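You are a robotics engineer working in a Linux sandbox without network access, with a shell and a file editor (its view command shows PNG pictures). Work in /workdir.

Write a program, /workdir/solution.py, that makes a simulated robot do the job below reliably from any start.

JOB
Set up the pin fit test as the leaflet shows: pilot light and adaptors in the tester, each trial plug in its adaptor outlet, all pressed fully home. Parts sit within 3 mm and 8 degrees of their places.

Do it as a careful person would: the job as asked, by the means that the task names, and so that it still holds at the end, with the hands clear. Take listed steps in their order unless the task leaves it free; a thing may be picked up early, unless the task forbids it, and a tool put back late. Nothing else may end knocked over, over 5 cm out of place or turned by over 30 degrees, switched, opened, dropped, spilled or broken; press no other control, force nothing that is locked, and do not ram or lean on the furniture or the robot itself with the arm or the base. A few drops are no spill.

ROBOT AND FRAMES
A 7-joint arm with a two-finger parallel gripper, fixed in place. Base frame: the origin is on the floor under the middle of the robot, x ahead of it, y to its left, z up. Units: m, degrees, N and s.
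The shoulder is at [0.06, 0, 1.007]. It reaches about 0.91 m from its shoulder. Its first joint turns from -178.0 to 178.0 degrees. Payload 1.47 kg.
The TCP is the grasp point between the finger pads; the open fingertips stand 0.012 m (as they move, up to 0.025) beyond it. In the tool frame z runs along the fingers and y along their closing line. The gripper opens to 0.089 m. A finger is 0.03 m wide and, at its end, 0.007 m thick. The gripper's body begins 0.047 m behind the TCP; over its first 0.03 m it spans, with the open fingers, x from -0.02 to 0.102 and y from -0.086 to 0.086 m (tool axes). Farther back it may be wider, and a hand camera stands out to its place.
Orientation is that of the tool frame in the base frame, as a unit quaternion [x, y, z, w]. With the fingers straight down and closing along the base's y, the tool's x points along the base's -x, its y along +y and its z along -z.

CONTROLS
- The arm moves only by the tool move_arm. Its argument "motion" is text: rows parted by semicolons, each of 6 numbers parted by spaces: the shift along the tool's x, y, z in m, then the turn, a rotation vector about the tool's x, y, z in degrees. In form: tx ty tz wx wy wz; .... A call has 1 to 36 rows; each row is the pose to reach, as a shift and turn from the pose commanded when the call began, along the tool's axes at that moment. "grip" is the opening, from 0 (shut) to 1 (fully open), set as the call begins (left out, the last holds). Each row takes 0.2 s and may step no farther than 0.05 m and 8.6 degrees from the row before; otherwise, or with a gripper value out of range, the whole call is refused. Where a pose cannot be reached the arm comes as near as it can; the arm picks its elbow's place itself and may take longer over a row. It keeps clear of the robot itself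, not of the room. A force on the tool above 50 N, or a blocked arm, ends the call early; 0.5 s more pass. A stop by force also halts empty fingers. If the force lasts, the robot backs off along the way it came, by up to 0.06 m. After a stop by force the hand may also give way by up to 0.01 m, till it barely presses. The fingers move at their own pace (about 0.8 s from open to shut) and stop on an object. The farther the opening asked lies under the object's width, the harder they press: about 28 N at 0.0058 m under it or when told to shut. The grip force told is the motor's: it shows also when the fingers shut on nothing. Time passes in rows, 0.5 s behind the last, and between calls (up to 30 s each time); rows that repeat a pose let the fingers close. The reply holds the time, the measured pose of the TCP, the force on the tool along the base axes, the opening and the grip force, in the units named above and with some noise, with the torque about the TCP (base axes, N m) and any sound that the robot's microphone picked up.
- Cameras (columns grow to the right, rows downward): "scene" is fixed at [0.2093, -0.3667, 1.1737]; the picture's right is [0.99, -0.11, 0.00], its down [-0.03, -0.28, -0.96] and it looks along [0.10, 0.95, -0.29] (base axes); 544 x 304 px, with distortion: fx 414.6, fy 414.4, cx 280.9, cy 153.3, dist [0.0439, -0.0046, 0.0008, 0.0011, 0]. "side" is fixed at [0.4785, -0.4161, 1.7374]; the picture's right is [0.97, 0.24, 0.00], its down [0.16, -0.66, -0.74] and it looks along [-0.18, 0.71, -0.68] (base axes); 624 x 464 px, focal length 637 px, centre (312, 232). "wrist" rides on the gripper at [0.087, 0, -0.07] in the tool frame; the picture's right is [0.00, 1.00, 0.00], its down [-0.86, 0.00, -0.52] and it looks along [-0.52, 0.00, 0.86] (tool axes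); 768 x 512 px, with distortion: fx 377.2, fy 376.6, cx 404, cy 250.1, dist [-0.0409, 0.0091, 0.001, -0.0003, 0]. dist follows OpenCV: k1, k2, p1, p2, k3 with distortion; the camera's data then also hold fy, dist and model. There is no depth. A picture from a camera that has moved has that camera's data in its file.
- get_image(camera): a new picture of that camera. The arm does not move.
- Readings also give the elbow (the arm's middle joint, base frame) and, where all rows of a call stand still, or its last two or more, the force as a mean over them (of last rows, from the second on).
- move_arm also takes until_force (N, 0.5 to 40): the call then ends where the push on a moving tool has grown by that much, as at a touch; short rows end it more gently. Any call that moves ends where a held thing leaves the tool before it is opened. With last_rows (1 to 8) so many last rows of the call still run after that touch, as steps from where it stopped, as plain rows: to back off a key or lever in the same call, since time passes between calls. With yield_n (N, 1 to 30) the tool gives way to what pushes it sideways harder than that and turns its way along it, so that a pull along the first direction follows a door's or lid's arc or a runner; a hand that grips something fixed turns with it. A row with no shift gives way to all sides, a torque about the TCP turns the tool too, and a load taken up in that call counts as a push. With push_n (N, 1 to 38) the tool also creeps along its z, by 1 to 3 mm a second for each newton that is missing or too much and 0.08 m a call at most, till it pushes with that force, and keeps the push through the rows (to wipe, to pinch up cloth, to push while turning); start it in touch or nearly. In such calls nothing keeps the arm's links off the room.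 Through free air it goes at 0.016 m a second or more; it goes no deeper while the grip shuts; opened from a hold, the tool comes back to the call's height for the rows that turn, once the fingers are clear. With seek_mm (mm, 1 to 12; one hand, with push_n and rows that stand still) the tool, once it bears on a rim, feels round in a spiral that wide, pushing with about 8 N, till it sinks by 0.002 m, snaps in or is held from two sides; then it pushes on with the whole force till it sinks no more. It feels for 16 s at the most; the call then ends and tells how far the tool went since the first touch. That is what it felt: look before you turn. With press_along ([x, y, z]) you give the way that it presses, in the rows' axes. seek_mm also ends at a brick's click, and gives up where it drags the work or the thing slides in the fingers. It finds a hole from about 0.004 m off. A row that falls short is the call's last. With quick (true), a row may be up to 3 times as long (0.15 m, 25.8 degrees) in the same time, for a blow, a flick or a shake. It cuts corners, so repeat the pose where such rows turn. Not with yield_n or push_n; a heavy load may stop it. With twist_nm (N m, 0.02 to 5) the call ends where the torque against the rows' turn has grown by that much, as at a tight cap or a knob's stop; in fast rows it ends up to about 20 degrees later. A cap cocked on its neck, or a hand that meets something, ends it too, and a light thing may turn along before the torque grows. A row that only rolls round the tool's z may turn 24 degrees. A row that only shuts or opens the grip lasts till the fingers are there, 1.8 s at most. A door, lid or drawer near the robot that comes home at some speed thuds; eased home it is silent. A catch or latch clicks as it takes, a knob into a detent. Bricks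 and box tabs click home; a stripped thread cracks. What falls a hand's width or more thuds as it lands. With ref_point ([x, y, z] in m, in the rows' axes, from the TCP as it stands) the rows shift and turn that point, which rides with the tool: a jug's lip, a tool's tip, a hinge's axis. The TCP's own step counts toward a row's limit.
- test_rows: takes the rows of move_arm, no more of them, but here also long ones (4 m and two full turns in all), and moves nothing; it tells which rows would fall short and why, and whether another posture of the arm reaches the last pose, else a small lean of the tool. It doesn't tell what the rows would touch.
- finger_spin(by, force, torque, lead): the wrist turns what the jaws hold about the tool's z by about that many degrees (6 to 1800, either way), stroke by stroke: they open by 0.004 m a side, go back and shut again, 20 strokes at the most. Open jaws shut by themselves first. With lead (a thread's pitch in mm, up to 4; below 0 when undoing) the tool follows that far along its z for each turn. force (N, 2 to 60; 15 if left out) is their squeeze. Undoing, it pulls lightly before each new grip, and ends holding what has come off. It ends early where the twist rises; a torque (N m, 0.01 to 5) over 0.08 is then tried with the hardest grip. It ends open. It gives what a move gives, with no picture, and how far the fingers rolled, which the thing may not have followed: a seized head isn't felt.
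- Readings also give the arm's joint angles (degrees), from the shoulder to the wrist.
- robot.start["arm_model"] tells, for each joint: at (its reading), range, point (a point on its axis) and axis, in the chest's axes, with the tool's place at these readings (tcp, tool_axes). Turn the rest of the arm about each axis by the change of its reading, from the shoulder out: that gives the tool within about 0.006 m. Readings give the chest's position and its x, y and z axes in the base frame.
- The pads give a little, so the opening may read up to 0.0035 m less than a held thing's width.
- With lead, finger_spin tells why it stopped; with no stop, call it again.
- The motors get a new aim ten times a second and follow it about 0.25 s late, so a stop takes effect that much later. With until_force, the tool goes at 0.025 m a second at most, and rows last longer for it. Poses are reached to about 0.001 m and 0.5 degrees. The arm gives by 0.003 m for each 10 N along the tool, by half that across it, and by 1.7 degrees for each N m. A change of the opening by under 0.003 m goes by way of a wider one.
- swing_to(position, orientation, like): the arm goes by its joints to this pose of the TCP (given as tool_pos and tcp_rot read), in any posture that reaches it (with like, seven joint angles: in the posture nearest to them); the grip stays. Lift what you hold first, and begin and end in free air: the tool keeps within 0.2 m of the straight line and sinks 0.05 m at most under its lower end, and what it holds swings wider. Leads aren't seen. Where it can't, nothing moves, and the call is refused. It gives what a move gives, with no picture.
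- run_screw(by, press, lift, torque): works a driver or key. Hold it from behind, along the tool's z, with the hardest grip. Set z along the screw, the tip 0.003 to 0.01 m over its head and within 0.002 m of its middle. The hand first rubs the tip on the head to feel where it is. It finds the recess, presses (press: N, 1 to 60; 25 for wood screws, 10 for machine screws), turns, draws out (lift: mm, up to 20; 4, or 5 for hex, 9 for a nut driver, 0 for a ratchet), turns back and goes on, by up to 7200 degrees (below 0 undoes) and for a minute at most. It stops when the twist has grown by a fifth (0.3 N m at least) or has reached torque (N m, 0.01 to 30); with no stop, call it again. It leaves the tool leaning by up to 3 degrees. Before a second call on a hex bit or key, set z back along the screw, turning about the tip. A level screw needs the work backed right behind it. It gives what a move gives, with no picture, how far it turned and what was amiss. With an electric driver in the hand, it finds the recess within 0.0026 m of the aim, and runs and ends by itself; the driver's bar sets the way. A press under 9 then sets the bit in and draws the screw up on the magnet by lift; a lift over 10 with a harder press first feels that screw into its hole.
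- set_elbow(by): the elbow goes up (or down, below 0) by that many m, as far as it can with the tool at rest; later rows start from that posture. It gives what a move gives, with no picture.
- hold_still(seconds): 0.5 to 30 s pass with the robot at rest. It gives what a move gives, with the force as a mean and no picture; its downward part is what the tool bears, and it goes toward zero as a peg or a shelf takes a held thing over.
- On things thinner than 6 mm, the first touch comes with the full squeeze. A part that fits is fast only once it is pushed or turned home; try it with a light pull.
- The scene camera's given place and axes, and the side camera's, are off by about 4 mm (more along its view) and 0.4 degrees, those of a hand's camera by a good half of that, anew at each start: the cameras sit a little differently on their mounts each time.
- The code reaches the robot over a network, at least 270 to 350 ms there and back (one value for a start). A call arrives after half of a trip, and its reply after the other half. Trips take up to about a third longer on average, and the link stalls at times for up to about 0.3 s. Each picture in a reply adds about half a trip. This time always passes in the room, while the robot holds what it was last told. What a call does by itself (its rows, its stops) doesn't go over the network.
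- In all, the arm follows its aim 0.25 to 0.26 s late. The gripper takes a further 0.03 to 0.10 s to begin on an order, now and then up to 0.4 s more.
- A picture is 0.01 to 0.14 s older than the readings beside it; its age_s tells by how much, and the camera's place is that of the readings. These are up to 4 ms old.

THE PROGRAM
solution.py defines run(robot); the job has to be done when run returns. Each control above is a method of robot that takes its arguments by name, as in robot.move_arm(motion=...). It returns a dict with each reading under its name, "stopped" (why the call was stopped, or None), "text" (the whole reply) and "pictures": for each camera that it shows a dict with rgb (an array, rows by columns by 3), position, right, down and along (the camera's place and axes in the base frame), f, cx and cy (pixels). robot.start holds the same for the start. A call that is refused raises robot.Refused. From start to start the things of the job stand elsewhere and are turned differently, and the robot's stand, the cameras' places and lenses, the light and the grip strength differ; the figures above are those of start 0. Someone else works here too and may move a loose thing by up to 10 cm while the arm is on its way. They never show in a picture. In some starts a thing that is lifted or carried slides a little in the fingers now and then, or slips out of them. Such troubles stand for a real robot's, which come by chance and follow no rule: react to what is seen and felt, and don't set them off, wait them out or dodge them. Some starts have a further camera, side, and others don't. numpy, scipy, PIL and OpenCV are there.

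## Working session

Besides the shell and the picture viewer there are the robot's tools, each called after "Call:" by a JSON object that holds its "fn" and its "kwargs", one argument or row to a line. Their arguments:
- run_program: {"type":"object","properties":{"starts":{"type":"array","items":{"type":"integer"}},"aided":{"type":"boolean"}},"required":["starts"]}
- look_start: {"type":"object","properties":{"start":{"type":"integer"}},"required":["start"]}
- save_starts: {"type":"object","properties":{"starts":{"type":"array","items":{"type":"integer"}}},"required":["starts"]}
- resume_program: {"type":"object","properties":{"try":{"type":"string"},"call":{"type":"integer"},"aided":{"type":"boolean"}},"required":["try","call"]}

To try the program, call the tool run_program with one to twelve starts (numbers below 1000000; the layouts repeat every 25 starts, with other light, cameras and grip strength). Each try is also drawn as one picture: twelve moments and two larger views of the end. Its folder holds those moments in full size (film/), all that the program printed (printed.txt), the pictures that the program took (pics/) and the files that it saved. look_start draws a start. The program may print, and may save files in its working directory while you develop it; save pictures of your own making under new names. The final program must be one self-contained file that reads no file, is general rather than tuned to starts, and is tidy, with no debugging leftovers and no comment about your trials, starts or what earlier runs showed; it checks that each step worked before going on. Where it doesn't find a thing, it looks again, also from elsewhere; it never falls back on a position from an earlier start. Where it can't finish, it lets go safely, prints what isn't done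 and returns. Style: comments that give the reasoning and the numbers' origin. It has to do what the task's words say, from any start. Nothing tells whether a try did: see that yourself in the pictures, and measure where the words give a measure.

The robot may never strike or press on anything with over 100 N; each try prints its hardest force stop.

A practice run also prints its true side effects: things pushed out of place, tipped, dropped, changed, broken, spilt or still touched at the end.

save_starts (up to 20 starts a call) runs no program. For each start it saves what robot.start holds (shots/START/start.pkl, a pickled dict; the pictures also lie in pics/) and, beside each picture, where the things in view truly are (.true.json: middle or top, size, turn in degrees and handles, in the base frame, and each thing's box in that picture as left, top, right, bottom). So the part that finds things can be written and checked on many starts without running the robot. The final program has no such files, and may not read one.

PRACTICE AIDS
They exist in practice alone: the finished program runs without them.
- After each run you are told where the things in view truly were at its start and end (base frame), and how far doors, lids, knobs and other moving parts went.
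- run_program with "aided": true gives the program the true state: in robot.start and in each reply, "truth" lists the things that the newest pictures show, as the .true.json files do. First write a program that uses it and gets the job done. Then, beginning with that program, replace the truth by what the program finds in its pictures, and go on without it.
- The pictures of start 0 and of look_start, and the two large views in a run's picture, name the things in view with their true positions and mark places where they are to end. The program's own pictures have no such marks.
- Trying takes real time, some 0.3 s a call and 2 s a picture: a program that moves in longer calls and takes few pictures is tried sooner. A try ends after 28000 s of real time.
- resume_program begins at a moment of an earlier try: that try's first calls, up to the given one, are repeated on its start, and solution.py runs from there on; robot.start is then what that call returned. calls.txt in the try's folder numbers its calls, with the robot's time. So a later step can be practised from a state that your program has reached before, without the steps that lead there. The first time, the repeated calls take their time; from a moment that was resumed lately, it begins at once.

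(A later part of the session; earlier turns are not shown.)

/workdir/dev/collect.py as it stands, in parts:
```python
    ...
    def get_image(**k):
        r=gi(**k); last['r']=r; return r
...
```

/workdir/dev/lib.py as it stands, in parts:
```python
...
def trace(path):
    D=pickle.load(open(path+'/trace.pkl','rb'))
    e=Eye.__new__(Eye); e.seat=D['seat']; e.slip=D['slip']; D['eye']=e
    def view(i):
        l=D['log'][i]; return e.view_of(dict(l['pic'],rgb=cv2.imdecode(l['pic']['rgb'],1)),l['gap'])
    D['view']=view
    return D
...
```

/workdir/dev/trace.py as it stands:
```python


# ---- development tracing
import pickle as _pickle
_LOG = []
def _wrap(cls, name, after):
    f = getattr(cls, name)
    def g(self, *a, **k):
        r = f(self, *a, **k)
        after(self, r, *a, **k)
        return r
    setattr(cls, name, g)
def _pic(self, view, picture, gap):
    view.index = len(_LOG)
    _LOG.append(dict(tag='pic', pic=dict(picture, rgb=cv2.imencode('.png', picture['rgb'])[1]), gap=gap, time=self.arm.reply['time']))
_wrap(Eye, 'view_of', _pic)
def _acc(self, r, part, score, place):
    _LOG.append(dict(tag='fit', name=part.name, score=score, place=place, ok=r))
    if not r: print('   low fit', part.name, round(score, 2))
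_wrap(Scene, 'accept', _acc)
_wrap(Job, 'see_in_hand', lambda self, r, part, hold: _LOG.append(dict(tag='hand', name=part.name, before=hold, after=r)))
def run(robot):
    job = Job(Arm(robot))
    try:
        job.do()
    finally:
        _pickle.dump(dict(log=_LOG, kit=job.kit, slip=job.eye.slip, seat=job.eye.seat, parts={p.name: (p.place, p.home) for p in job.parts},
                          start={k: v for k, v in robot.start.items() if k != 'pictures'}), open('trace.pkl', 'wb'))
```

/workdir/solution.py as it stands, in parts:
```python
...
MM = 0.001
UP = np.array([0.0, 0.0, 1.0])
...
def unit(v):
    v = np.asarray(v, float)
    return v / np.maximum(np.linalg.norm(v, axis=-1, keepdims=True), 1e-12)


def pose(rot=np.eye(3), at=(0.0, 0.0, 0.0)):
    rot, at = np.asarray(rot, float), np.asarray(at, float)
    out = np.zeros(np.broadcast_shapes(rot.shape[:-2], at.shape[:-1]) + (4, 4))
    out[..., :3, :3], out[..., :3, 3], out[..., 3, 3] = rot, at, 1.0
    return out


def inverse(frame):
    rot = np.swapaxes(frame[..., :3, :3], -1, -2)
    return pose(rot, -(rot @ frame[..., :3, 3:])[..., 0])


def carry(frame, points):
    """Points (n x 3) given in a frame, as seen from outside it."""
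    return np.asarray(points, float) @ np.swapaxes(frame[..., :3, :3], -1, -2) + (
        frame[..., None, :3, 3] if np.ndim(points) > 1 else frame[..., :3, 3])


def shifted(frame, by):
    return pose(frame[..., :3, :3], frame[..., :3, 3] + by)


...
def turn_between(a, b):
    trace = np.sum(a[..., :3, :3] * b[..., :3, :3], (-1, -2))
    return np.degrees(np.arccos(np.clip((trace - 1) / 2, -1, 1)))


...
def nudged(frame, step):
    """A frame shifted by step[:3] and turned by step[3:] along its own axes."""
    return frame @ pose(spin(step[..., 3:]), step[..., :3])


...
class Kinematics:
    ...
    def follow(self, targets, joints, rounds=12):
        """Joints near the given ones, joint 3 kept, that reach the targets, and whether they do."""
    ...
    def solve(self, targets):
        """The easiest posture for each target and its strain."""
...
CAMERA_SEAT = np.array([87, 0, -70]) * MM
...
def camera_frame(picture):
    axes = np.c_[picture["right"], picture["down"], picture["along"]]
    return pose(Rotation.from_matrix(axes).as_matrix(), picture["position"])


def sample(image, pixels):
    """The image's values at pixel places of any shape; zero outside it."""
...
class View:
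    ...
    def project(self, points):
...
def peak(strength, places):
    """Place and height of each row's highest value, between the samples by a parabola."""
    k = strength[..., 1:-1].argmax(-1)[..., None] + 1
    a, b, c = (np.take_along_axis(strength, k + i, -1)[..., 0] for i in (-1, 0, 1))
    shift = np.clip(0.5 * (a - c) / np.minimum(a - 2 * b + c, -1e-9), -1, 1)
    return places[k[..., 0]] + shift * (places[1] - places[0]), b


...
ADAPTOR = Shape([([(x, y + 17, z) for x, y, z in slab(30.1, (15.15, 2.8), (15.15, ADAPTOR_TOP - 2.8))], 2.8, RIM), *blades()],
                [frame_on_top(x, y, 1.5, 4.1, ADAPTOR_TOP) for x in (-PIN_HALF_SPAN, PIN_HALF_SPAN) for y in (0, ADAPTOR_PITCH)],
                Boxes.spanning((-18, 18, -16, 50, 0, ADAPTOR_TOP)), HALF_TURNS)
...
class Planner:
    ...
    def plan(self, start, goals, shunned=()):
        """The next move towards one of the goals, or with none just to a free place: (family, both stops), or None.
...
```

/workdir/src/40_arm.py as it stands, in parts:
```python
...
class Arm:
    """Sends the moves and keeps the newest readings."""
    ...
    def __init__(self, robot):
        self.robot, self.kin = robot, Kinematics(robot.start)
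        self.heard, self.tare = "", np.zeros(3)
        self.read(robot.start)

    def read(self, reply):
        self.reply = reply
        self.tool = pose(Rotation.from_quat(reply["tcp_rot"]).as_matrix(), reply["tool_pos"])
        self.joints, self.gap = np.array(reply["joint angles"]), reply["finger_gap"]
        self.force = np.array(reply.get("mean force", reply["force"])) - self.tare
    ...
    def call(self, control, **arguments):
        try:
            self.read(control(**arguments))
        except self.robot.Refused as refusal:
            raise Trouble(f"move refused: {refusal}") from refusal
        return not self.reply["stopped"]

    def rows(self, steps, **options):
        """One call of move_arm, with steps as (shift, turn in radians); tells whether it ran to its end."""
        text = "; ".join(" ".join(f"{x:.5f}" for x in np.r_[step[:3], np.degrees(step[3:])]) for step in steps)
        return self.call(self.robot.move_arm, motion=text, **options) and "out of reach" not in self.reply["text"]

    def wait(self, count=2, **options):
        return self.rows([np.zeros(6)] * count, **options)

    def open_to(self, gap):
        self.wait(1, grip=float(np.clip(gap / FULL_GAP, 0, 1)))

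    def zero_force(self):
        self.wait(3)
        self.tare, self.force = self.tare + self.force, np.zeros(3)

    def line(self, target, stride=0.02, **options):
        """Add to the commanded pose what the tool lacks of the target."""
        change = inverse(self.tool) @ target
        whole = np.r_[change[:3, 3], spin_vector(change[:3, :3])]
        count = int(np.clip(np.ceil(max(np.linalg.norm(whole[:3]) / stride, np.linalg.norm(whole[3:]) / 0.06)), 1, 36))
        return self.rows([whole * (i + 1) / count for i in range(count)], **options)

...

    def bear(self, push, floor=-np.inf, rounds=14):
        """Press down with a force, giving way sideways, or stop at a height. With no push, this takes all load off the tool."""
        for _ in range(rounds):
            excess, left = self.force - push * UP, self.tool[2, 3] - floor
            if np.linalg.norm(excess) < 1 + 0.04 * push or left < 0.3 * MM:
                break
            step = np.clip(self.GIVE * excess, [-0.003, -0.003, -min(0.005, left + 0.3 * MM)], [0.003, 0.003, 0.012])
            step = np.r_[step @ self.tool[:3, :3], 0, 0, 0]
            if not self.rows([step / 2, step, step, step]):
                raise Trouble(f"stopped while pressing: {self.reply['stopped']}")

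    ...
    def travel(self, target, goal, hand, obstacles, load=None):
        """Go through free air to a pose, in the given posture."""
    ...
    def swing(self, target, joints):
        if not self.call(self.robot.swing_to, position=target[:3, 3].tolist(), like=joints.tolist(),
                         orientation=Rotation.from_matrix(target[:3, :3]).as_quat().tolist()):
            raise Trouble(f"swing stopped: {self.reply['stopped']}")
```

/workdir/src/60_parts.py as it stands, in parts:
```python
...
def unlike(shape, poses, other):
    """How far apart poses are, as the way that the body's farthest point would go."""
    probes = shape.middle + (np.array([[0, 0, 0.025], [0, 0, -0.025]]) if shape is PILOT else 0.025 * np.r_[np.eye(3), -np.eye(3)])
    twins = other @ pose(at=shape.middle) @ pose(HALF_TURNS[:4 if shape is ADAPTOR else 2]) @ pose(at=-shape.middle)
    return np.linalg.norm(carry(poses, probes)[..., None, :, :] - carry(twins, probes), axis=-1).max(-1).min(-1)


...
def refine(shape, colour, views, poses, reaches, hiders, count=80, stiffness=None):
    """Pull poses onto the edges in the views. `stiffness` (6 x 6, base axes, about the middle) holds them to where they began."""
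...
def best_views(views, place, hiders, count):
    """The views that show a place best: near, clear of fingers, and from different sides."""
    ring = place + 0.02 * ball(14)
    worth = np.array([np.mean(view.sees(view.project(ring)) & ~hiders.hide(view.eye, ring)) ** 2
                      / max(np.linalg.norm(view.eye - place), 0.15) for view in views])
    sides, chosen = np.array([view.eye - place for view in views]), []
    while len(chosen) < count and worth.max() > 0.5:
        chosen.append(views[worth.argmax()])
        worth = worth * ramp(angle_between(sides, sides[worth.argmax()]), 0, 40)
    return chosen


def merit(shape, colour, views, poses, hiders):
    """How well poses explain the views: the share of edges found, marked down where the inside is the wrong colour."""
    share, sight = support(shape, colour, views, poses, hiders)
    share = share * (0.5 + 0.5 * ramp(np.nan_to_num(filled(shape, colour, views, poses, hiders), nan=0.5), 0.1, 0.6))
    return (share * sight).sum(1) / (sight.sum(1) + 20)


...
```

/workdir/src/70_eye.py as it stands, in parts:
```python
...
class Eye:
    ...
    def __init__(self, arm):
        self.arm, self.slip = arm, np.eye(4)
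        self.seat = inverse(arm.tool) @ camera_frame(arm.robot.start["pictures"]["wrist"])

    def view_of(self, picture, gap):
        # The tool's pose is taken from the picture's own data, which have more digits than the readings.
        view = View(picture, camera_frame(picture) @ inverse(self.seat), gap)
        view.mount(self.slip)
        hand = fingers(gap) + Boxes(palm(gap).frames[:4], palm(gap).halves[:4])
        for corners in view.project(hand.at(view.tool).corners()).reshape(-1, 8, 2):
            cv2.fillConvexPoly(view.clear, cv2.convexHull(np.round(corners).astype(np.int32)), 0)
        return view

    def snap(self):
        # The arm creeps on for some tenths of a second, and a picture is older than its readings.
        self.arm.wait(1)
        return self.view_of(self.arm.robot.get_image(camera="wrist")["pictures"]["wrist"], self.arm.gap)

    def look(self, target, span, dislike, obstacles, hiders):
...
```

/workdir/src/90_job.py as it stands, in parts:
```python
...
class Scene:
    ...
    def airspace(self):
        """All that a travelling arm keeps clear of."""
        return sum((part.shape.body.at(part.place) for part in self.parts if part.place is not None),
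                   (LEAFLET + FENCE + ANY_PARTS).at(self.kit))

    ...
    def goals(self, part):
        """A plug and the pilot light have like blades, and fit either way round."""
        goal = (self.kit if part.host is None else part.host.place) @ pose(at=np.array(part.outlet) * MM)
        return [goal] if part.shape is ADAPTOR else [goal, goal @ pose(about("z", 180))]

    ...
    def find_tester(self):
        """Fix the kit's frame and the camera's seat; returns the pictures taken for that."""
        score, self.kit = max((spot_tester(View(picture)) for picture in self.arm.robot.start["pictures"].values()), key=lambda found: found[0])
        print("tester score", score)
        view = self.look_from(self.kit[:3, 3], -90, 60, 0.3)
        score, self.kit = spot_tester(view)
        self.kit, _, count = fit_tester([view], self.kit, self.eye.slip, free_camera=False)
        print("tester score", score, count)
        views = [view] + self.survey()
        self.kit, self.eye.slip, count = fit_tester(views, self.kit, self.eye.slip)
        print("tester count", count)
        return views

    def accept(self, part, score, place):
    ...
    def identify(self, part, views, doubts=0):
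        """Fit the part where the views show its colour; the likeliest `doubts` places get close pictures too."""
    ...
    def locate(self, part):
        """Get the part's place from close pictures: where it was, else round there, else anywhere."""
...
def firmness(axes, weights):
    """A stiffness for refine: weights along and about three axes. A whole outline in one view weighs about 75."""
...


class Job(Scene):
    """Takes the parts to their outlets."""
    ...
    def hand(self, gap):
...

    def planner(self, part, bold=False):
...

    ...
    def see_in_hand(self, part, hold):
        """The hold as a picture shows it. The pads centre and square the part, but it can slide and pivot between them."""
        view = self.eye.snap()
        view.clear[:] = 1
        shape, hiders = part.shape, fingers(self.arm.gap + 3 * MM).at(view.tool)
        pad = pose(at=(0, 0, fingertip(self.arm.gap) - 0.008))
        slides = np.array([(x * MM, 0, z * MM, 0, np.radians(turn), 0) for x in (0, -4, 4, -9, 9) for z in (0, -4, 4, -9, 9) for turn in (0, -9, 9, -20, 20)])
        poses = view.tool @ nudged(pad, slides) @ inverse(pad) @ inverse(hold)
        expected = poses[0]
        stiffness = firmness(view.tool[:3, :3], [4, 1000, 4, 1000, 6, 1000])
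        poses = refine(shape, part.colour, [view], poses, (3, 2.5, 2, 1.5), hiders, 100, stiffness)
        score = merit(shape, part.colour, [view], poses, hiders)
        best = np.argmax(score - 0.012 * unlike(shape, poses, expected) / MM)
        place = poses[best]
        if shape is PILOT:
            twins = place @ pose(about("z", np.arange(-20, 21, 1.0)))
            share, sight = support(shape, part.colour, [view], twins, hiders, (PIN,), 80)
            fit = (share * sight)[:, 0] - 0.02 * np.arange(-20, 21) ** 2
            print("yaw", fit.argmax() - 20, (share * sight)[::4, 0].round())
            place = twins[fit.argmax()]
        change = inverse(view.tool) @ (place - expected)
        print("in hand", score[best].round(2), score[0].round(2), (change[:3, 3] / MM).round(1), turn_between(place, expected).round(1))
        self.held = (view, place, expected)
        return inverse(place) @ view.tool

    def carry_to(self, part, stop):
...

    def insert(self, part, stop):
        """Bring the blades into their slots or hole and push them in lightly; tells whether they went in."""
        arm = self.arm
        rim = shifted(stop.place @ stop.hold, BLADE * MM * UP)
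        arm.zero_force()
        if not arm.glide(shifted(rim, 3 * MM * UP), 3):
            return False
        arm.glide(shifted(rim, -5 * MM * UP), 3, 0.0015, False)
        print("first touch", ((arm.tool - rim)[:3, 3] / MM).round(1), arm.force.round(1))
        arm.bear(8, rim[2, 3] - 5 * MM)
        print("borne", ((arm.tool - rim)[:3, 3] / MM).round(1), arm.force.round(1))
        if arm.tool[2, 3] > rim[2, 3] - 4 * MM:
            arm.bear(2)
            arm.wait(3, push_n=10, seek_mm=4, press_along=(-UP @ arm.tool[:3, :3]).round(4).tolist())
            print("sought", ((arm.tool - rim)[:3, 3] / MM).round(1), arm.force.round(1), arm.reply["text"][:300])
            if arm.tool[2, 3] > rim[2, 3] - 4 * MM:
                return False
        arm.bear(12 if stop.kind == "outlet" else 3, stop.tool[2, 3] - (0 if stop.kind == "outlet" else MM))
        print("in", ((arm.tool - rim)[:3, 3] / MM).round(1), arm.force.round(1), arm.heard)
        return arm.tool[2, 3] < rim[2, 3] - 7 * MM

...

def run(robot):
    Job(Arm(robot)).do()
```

```bash
cd /workdir; python - <<'EOF'
p='/workdir/src/40_arm.py'; s=open(p).read()
s=s.replace('''        self.heard, self.tare = "", np.zeros(3)
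        self.read(robot.start)

    def read(self, reply):
        self.reply = reply
        self.tool = pose(Rotation.from_quat(reply["tcp_rot"]).as_matrix(), reply["tool_pos"])
''','''        self.heard, self.tare, self.bias = "", np.zeros(3), np.zeros(6)
        self.read(robot.start)

    def misreading(self, rot):
        """What tool_pos lacks of the fingers' true place: a shift fixed in the base and one fixed in the tool."""
        return self.bias[:3] + rot @ self.bias[3:]

    @property
    def tool(self):
        return shifted(self.reading, self.misreading(self.reading[:3, :3]))

    def read(self, reply):
        self.reply = reply
        self.reading = pose(Rotation.from_quat(reply["tcp_rot"]).as_matrix(), reply["tool_pos"])
''')
s=s.replace('''        if not self.call(self.robot.swing_to, position=target[:3, 3].tolist(), like=joints.tolist(),
''','''        position = target[:3, 3] - self.misreading(target[:3, :3])
        if not self.call(self.robot.swing_to, position=position.tolist(), like=joints.tolist(),
''')
a=s.index("    def line(self"); b=s.index("    def bear(self")
s=s[:a]+'''    def shift(self, by, stride=0.005, **options):
        """Shift the commanded pose by a vector in the base's axes."""
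        count = int(np.clip(np.ceil(np.linalg.norm(by) / stride), 1, 36))
        return self.rows([np.r_[by @ self.reading[:3, :3] * (i + 1) / count, 0, 0, 0] for i in range(count)], **options)

    def glide(self, target, limit=4.0, stride=0.005, settle=True):
        """Shift straight to a pose's place, unless a force of `limit` is met first; tells whether it got there.

        Rows end up to 2 mm off, so the way is gone in stages that each make up for the last one's miss.
        Only 0.6 of a miss is made up, as some of it is the reading's noise."""
        start, end = self.tool[:3, 3], target[:3, 3]
        marks = list(np.linspace(start, end, int(np.linalg.norm(end - start) // 0.02) + 2))
        for last, mark in zip(marks + [end] * 6 * settle, marks[1:] + [end] * 6 * settle):
            miss = last - self.tool[:3, 3]
            if mark is last is end and np.linalg.norm(miss) < 0.55 * MM:
                break
            if not self.shift(mark - last + 0.6 * miss, stride, until_force=limit) or np.linalg.norm(self.force) > limit + 1.5:
                return False
        return True

'''+s[b:]
s=s.replace("        marks = list(np.linspace(start, end, int(np.linalg.norm(end - start) // 0.02) + 2))\n        for last, mark in zip(marks + [end] * 6 * settle, marks[1:] + [end] * 6 * settle):\n            miss = last - self.tool[:3, 3]\n            if mark is last is end and np.linalg.norm(miss) < 0.55 * MM:",
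"        marks = [*np.linspace(start, end, int(np.linalg.norm(end - start) // 0.02) + 2)[:-1]] + [end] * (7 if settle else 1)\n        for last, mark in zip(marks, marks[1:]):\n            miss = last - self.tool[:3, 3]\n            if last is end and np.linalg.norm(miss) < 0.55 * MM:")
open(p,'w').write(s)

p='/workdir/src/70_eye.py'; s=open(p).read()
s=s.replace('''        self.arm, self.slip = arm, np.eye(4)
        self.seat = inverse(arm.tool) @ camera_frame(arm.robot.start["pictures"]["wrist"])
''','''        self.arm, self.slip, self.pairs = arm, np.eye(4), []
        camera = camera_frame(arm.robot.start["pictures"]["wrist"])
        self.seat = pose((inverse(arm.tool) @ camera)[:3, :3], CAMERA_SEAT)
        self.compare(camera)

    def compare(self, camera):
        """The camera's given places agree with one another to 0.2 mm, but tool_pos strays from them by up to 3 mm: fit that."""
        self.pairs.append((self.arm.reading, camera))
        readings, cameras = (np.array(column) for column in zip(*self.pairs))
        slope = np.concatenate([np.broadcast_to(np.eye(3), (len(readings), 3, 3)), readings[:, :3, :3]], 2).reshape(-1, 6)
        misses = (cameras @ inverse(self.seat) - readings)[:, :3, 3].ravel()
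        self.arm.bias = np.linalg.solve(slope.T @ slope + 0.01 * np.eye(6), slope.T @ misses)
        self.residual = (misses - slope @ self.arm.bias).reshape(-1, 3)

    def find_fingers(self, views):
        """Correct the camera's seat by where the open fingers show: in the mean of many pictures they stand dark on grey."""
        view, mean = views[0], np.mean([view.rgb.mean(-1) for view in views], 0, dtype=np.float32)
        # The outer sides and the ends of both fingers, on the face that is turned to the camera.
        marks = ([((15, side * 53.05, z), (0, side, 0)) for side in (-1, 1) for z in range(-1, 10)]
                 + [((15, side * y, 12.45), (0, 0, 1)) for side in (-1, 1) for y in np.arange(48.5, 52, 0.5)])
        points, outward = (np.array(column, float) for column in zip(*marks))
        points, shift = points * MM, np.zeros(3)
        ray = points - carry(inverse(view.tool), view.eye)
        slope = outward - np.outer(np.sum(outward * ray, 1) / ray[:, 0], [1, 0, 0])
        for reach in (3 * MM, 1.5 * MM):
            places = np.linspace(-reach, reach, 41)
            profile = sample(mean, view.project(carry(view.tool, (points + shift)[:, None] + places[:, None] * outward[:, None])))
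            offset, _ = peak(ndimage.gaussian_filter1d(profile, 6 * MM / reach, order=1), places)
            step = np.linalg.lstsq(slope, offset, rcond=None)[0]
            shift += step
        print("fingers", (shift / MM).round(2), np.std(offset - slope @ step).round(5))
        if np.std(offset - slope @ step) < 0.4 * MM:
            self.seat = pose(at=-shift) @ self.seat
''')
s=s.replace('''        return self.view_of(self.arm.robot.get_image(camera="wrist")["pictures"]["wrist"], self.arm.gap)
''','''        picture = self.arm.robot.get_image(camera="wrist")["pictures"]["wrist"]
        self.compare(camera_frame(picture))
        return self.view_of(picture, self.arm.gap)
''')
s=s.replace("        # The tool's pose is taken from the picture's own data, which have more digits than the readings.\n","")
open(p,'w').write(s)

p='/workdir/src/60_parts.py'; s=open(p).read()
s=s.replace("while len(chosen) < count and worth.max() > 0.5:","while len(chosen) < count and worth.max(initial=0) > 0.5:")
open(p,'w').write(s)

p='/workdir/src/90_job.py'; s=open(p).read()
s=s.replace('''        print("tester count", count)
''','''        print("tester count", count)
        self.eye.find_fingers(views)
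''')
a=s.index("        slides = np.array([(x * MM"); b=s.index("        place = poses[best]")
s=s[:a]+'''        # Along the line of sight one picture tells little, so the guesses spread only across it.
        sight = unit(pad[:3, 3] - self.eye.seat[:3, 3])
        slides = np.array([(*np.cross(sight, [0, way * MM, 0]), 0, np.radians(turn), 0)
                           for way in (0, -3, 3, -6, 6, -10, 10, -15, 15) for turn in (0, -7, 7, -14, 14, -22, 22, -32, 32)])
        poses = view.tool @ nudged(pad, slides) @ inverse(pad) @ inverse(hold)
        expected = poses[0]
        stiffness = firmness(view.tool[:3, :3], [3, 40, 3, 300, 3, 300])
        poses = refine(shape, part.colour, [view], poses, (3, 2.5, 2, 1.5, 1), hiders, 100, stiffness)
        score = merit(shape, part.colour, [view], poses, hiders)
        best = np.argmax(score - 0.012 * unlike(shape, poses, expected) / MM)
'''+s[b:]
s=s.replace('''arm.reply["text"][:300])''','''arm.reply["text"].splitlines()[-1][-200:])''')
open(p,'w').write(s)

p='/workdir/dev/trace.py'; s=open(p).read()
s=s.replace("def run(robot):",'''_call = Arm.call
def _traced(self, control, **k):
    before = (self.tool, self.joints, self.gap)
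    try:
        r = _call(self, control, **k)
    except Trouble as t:
        _LOG.append(dict(tag='refused', before=before, args=k, why=str(t))); raise
    _LOG.append(dict(tag='call', args=k, tool=self.tool, q=self.joints, force=self.force, gap=self.gap, time=self.reply['time'], stopped=self.reply['stopped'], text=self.reply['text'][-300:] if 'seek_mm' in k or not r else ''))
    return r
Arm.call = _traced
_route = Arm.route
def _routed(self, goal, hand, obstacles, load):
    try:
        return _route(self, goal, hand, obstacles, load)
    except Trouble:
        _LOG.append(dict(tag='noway', q=self.joints, goal=goal, hand=(hand.frames, hand.halves), obstacles=(obstacles.frames, obstacles.halves), load=load)); raise
Arm.route = _routed
def run(robot):''')
s=s.replace("seat=job.eye.seat,","seat=job.eye.seat, residual=job.eye.residual,")
open(p,'w').write(s)
EOF
cat > dev/exp2.py <<'EOF'


def run(robot):
    np.set_printoptions(suppress=True, precision=1, linewidth=200)
    job = Job(Arm(robot)); arm = job.arm
    views = job.find_tester(); kit = job.kit
    for part in sorted(job.parts, key=lambda part: part.shape is ADAPTOR): job.identify(part, views)
    print("bias", arm.bias / MM, "res", job.eye.residual.std(0) / MM, np.abs(job.eye.residual).max() / MM)
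    part = job.parts[5]; job.locate(part)
    fam, take, leave = job.planner(part).plan(part.place, job.goals(part))
    arm.open_to(take.opening)
    arm.travel(take.above, take.joints, job.hand(take.opening), job.airspace())
    def sw(H):
        try: arm.swing(H, arm.kin.follow(H[None], arm.joints[None])[0][0]); return " ok %s" % ((arm.tool - H)[:3, 3] / MM).round(1)
        except Trouble as t: return " " + str(t)[:30]
    arm.zero_force()
    for h in (0.04, 0.02, 0.01, 0.004, 0.0):
        H = shifted(take.tool, h * UP); t0 = arm.reply["time"]
        ok = arm.glide(H)
        print(h, ok, (arm.tool - H)[:3, 3] / MM, turn_between(arm.tool, H).round(2), "%.1fs" % (arm.reply["time"] - t0), sw(H), arm.force)
    arm.open_to(0); arm.wait(2)
    for h in (0.002, 0.01, 0.02, 0.04, 0.065):
        H = shifted(take.tool, h * UP)
        arm.glide(H, 15, settle=False); print(h, (arm.tool - H)[:3, 3] / MM, sw(H), arm.force)
    job.see_in_hand(part, take.hold)
    try: job.carry_to(part, leave); print("carried")
    except Trouble as t: print(t)
    for l in _LOG:
        if l["tag"] == "refused": print(l["before"][1], np.array(l["args"]["like"]), l["before"][0][:3, 3] / MM, np.array(l["args"]["position"]) / MM)
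    job.see_in_hand(part, take.hold)
EOF
cat src/*.py dev/trace.py dev/exp2.py > solution.py; python -c "exec(open('solution.py').read())"
```

```text
(no output)
```

Call:
{"fn": "run_program", "kwargs": {
  "starts": [4]
}}

```text
start 4: the program ran to its end; ended at 165 s after 97 calls; force stops 0; side effects: trial plug yellow is still touched; picture: runs/012_start4/film.png
truly, at the start (base frame, m): orange pilot light middle [0.252, 0.513, 0.774], turned -97.0 degrees; white twin adaptor middle [0.397, 0.48, 0.778], turned 53.0 degrees; black twin adaptor middle [0.61, 0.188, 0.77], turned -16.0 degrees; blue trial plug middle [0.307, 0.586, 0.791], turned -67.0 degrees; green trial plug middle [0.722, 0.251, 0.779], turned -39.0 degrees; yellow trial plug middle [0.592, 0.322, 0.776], turned 101.0 degrees; red trial plug middle [0.382, 0.406, 0.77], turned 130.0 degrees
truly, at the end (base frame, m): orange pilot light middle [0.252, 0.513, 0.774], turned -97.0 degrees; white twin adaptor middle [0.397, 0.48, 0.778], turned 53.0 degrees; black twin adaptor middle [0.61, 0.188, 0.77], turned -16.0 degrees; blue trial plug middle [0.307, 0.586, 0.791], turned -67.0 degrees; green trial plug middle [0.722, 0.251, 0.779], turned -39.0 degrees; yellow trial plug middle [0.401, 0.478, 0.882], turned -127.0 degrees; red trial plug middle [0.382, 0.406, 0.77], turned 130.0 degrees; pin fit test work board middle [0.495, 0.439, 0.765], turned -45.0 degrees; pin fit tester middle [0.529, 0.473, 0.78], turned -45.0 degrees; pin fit test leaflet middle [0.667, 0.551, 0.883], turned -45.0 degrees; pink plug pack middle [0.185, 0.666, 0.759], turned -45.0 degrees; blue fuse pack middle [0.234, 0.716, 0.759], turned -45.0 degrees; yellow clip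 pack middle [0.284, 0.765, 0.759], turned -45.0 degrees; white sample box inner wall middle [0.181, 0.769, 0.751], turned to 0.0 degrees (shut 90.0, open 0.0); white sample box wall top middle [0.164, 0.786, 0.751], turned to -0.0 degrees (shut 90.0, open 0.0); white sample box left front ear middle [0.082, 0.737, 0.751], turned to -0.0 degrees (shut 90.0, open 0.0)
truly, parts that move: white sample box inner wall turns from 90 (shut) to 0 (open) degrees: 0 at the start, 0 to 0 on the way, 0 at the end; white sample box wall top turns from 90 (shut) to 0 (open) degrees: -0 at the start, -0 to -0 on the way, -0 at the end; white sample box left front ear turns from 90 (shut) to 0 (open) degrees: -0 at the start, -0 to -0 on the way, -0 at the end; white sample box front wall turns from 90 (shut) to 0 (open) degrees: -0 at the start, -0 to -0 on the way, -0 at the end; white sample box right front ear turns from 90 (shut) to 0 (open) degrees: -0 at the start, -0 to -0 on the way, -0 at the end; white sample box left side turns from 90 (shut) to 0 (open) degrees: -0 at the start, -0 to -0 on the way, -0 at the end
tester score 0.8171820044517517
tester score 0.8180915713310242 152
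tester count 1204
fingers [ 0.2  0.  -0. ] 0.00018
bias [ 0.2  1.4  0.4 -1.5 -0.1 -0.2] res [0.2 0.2 0.2] 0.37932881923763495
0.04 True [-0.5 -0.2  0.2] 0.29 9.5s  ok [-0.4 -0.3 -0. ] [-0.   0.  -0.2]
0.02 True [-0.2 -0.2 -0.3] 0.29 2.6s  ok [-0.3 -0.1 -0. ] [ 0.2 -0.1 -0.1]
0.01 True [-0.1  0.1 -0.3] 0.29 6.6s  ok [-0.1  0.1 -0.2] [-0.3  0.3  0.6]
0.004 True [0.1 0.3 0.2] 0.29 1.3s  ok [-0.   0.3  0.3] [ 0.2  0.1 -0.3]
0.0 True [ 0.4 -0.1  0.3] 0.29 3.1s  ok [ 0.4 -0.1  0.3] [-0.3 -0.2 -0.1]
0.002 [-0.5  0.1 -1.6]  ok [ 0.2 -0.   0.1] [-0.1 -0.2  0.4]
0.01 [-0.6  0.2  0.5]  ok [-0.5  0.2  0.3] [ 0.3  0.6 -0.1]
0.02 [ 0.1 -1.8 -0.4]  ok [0.2 0.5 0.5] [-0.1 -0.2  0.3]
0.04 [-0.  -0.8 -0.2]  ok [-0.4  0.3 -0.3] [ 0.1 -0.3 -0.3]
0.065 [-0.6 -1.7 -0.3]  ok [-0.   0.3 -0.3] [ 0.1 -0.3 -0.1]
in hand 0.46 0.43 [1.6 0.  1.5] 2.1
carried
in hand 0.66 0.66 [0.5 0.  0.3] 1.1
```

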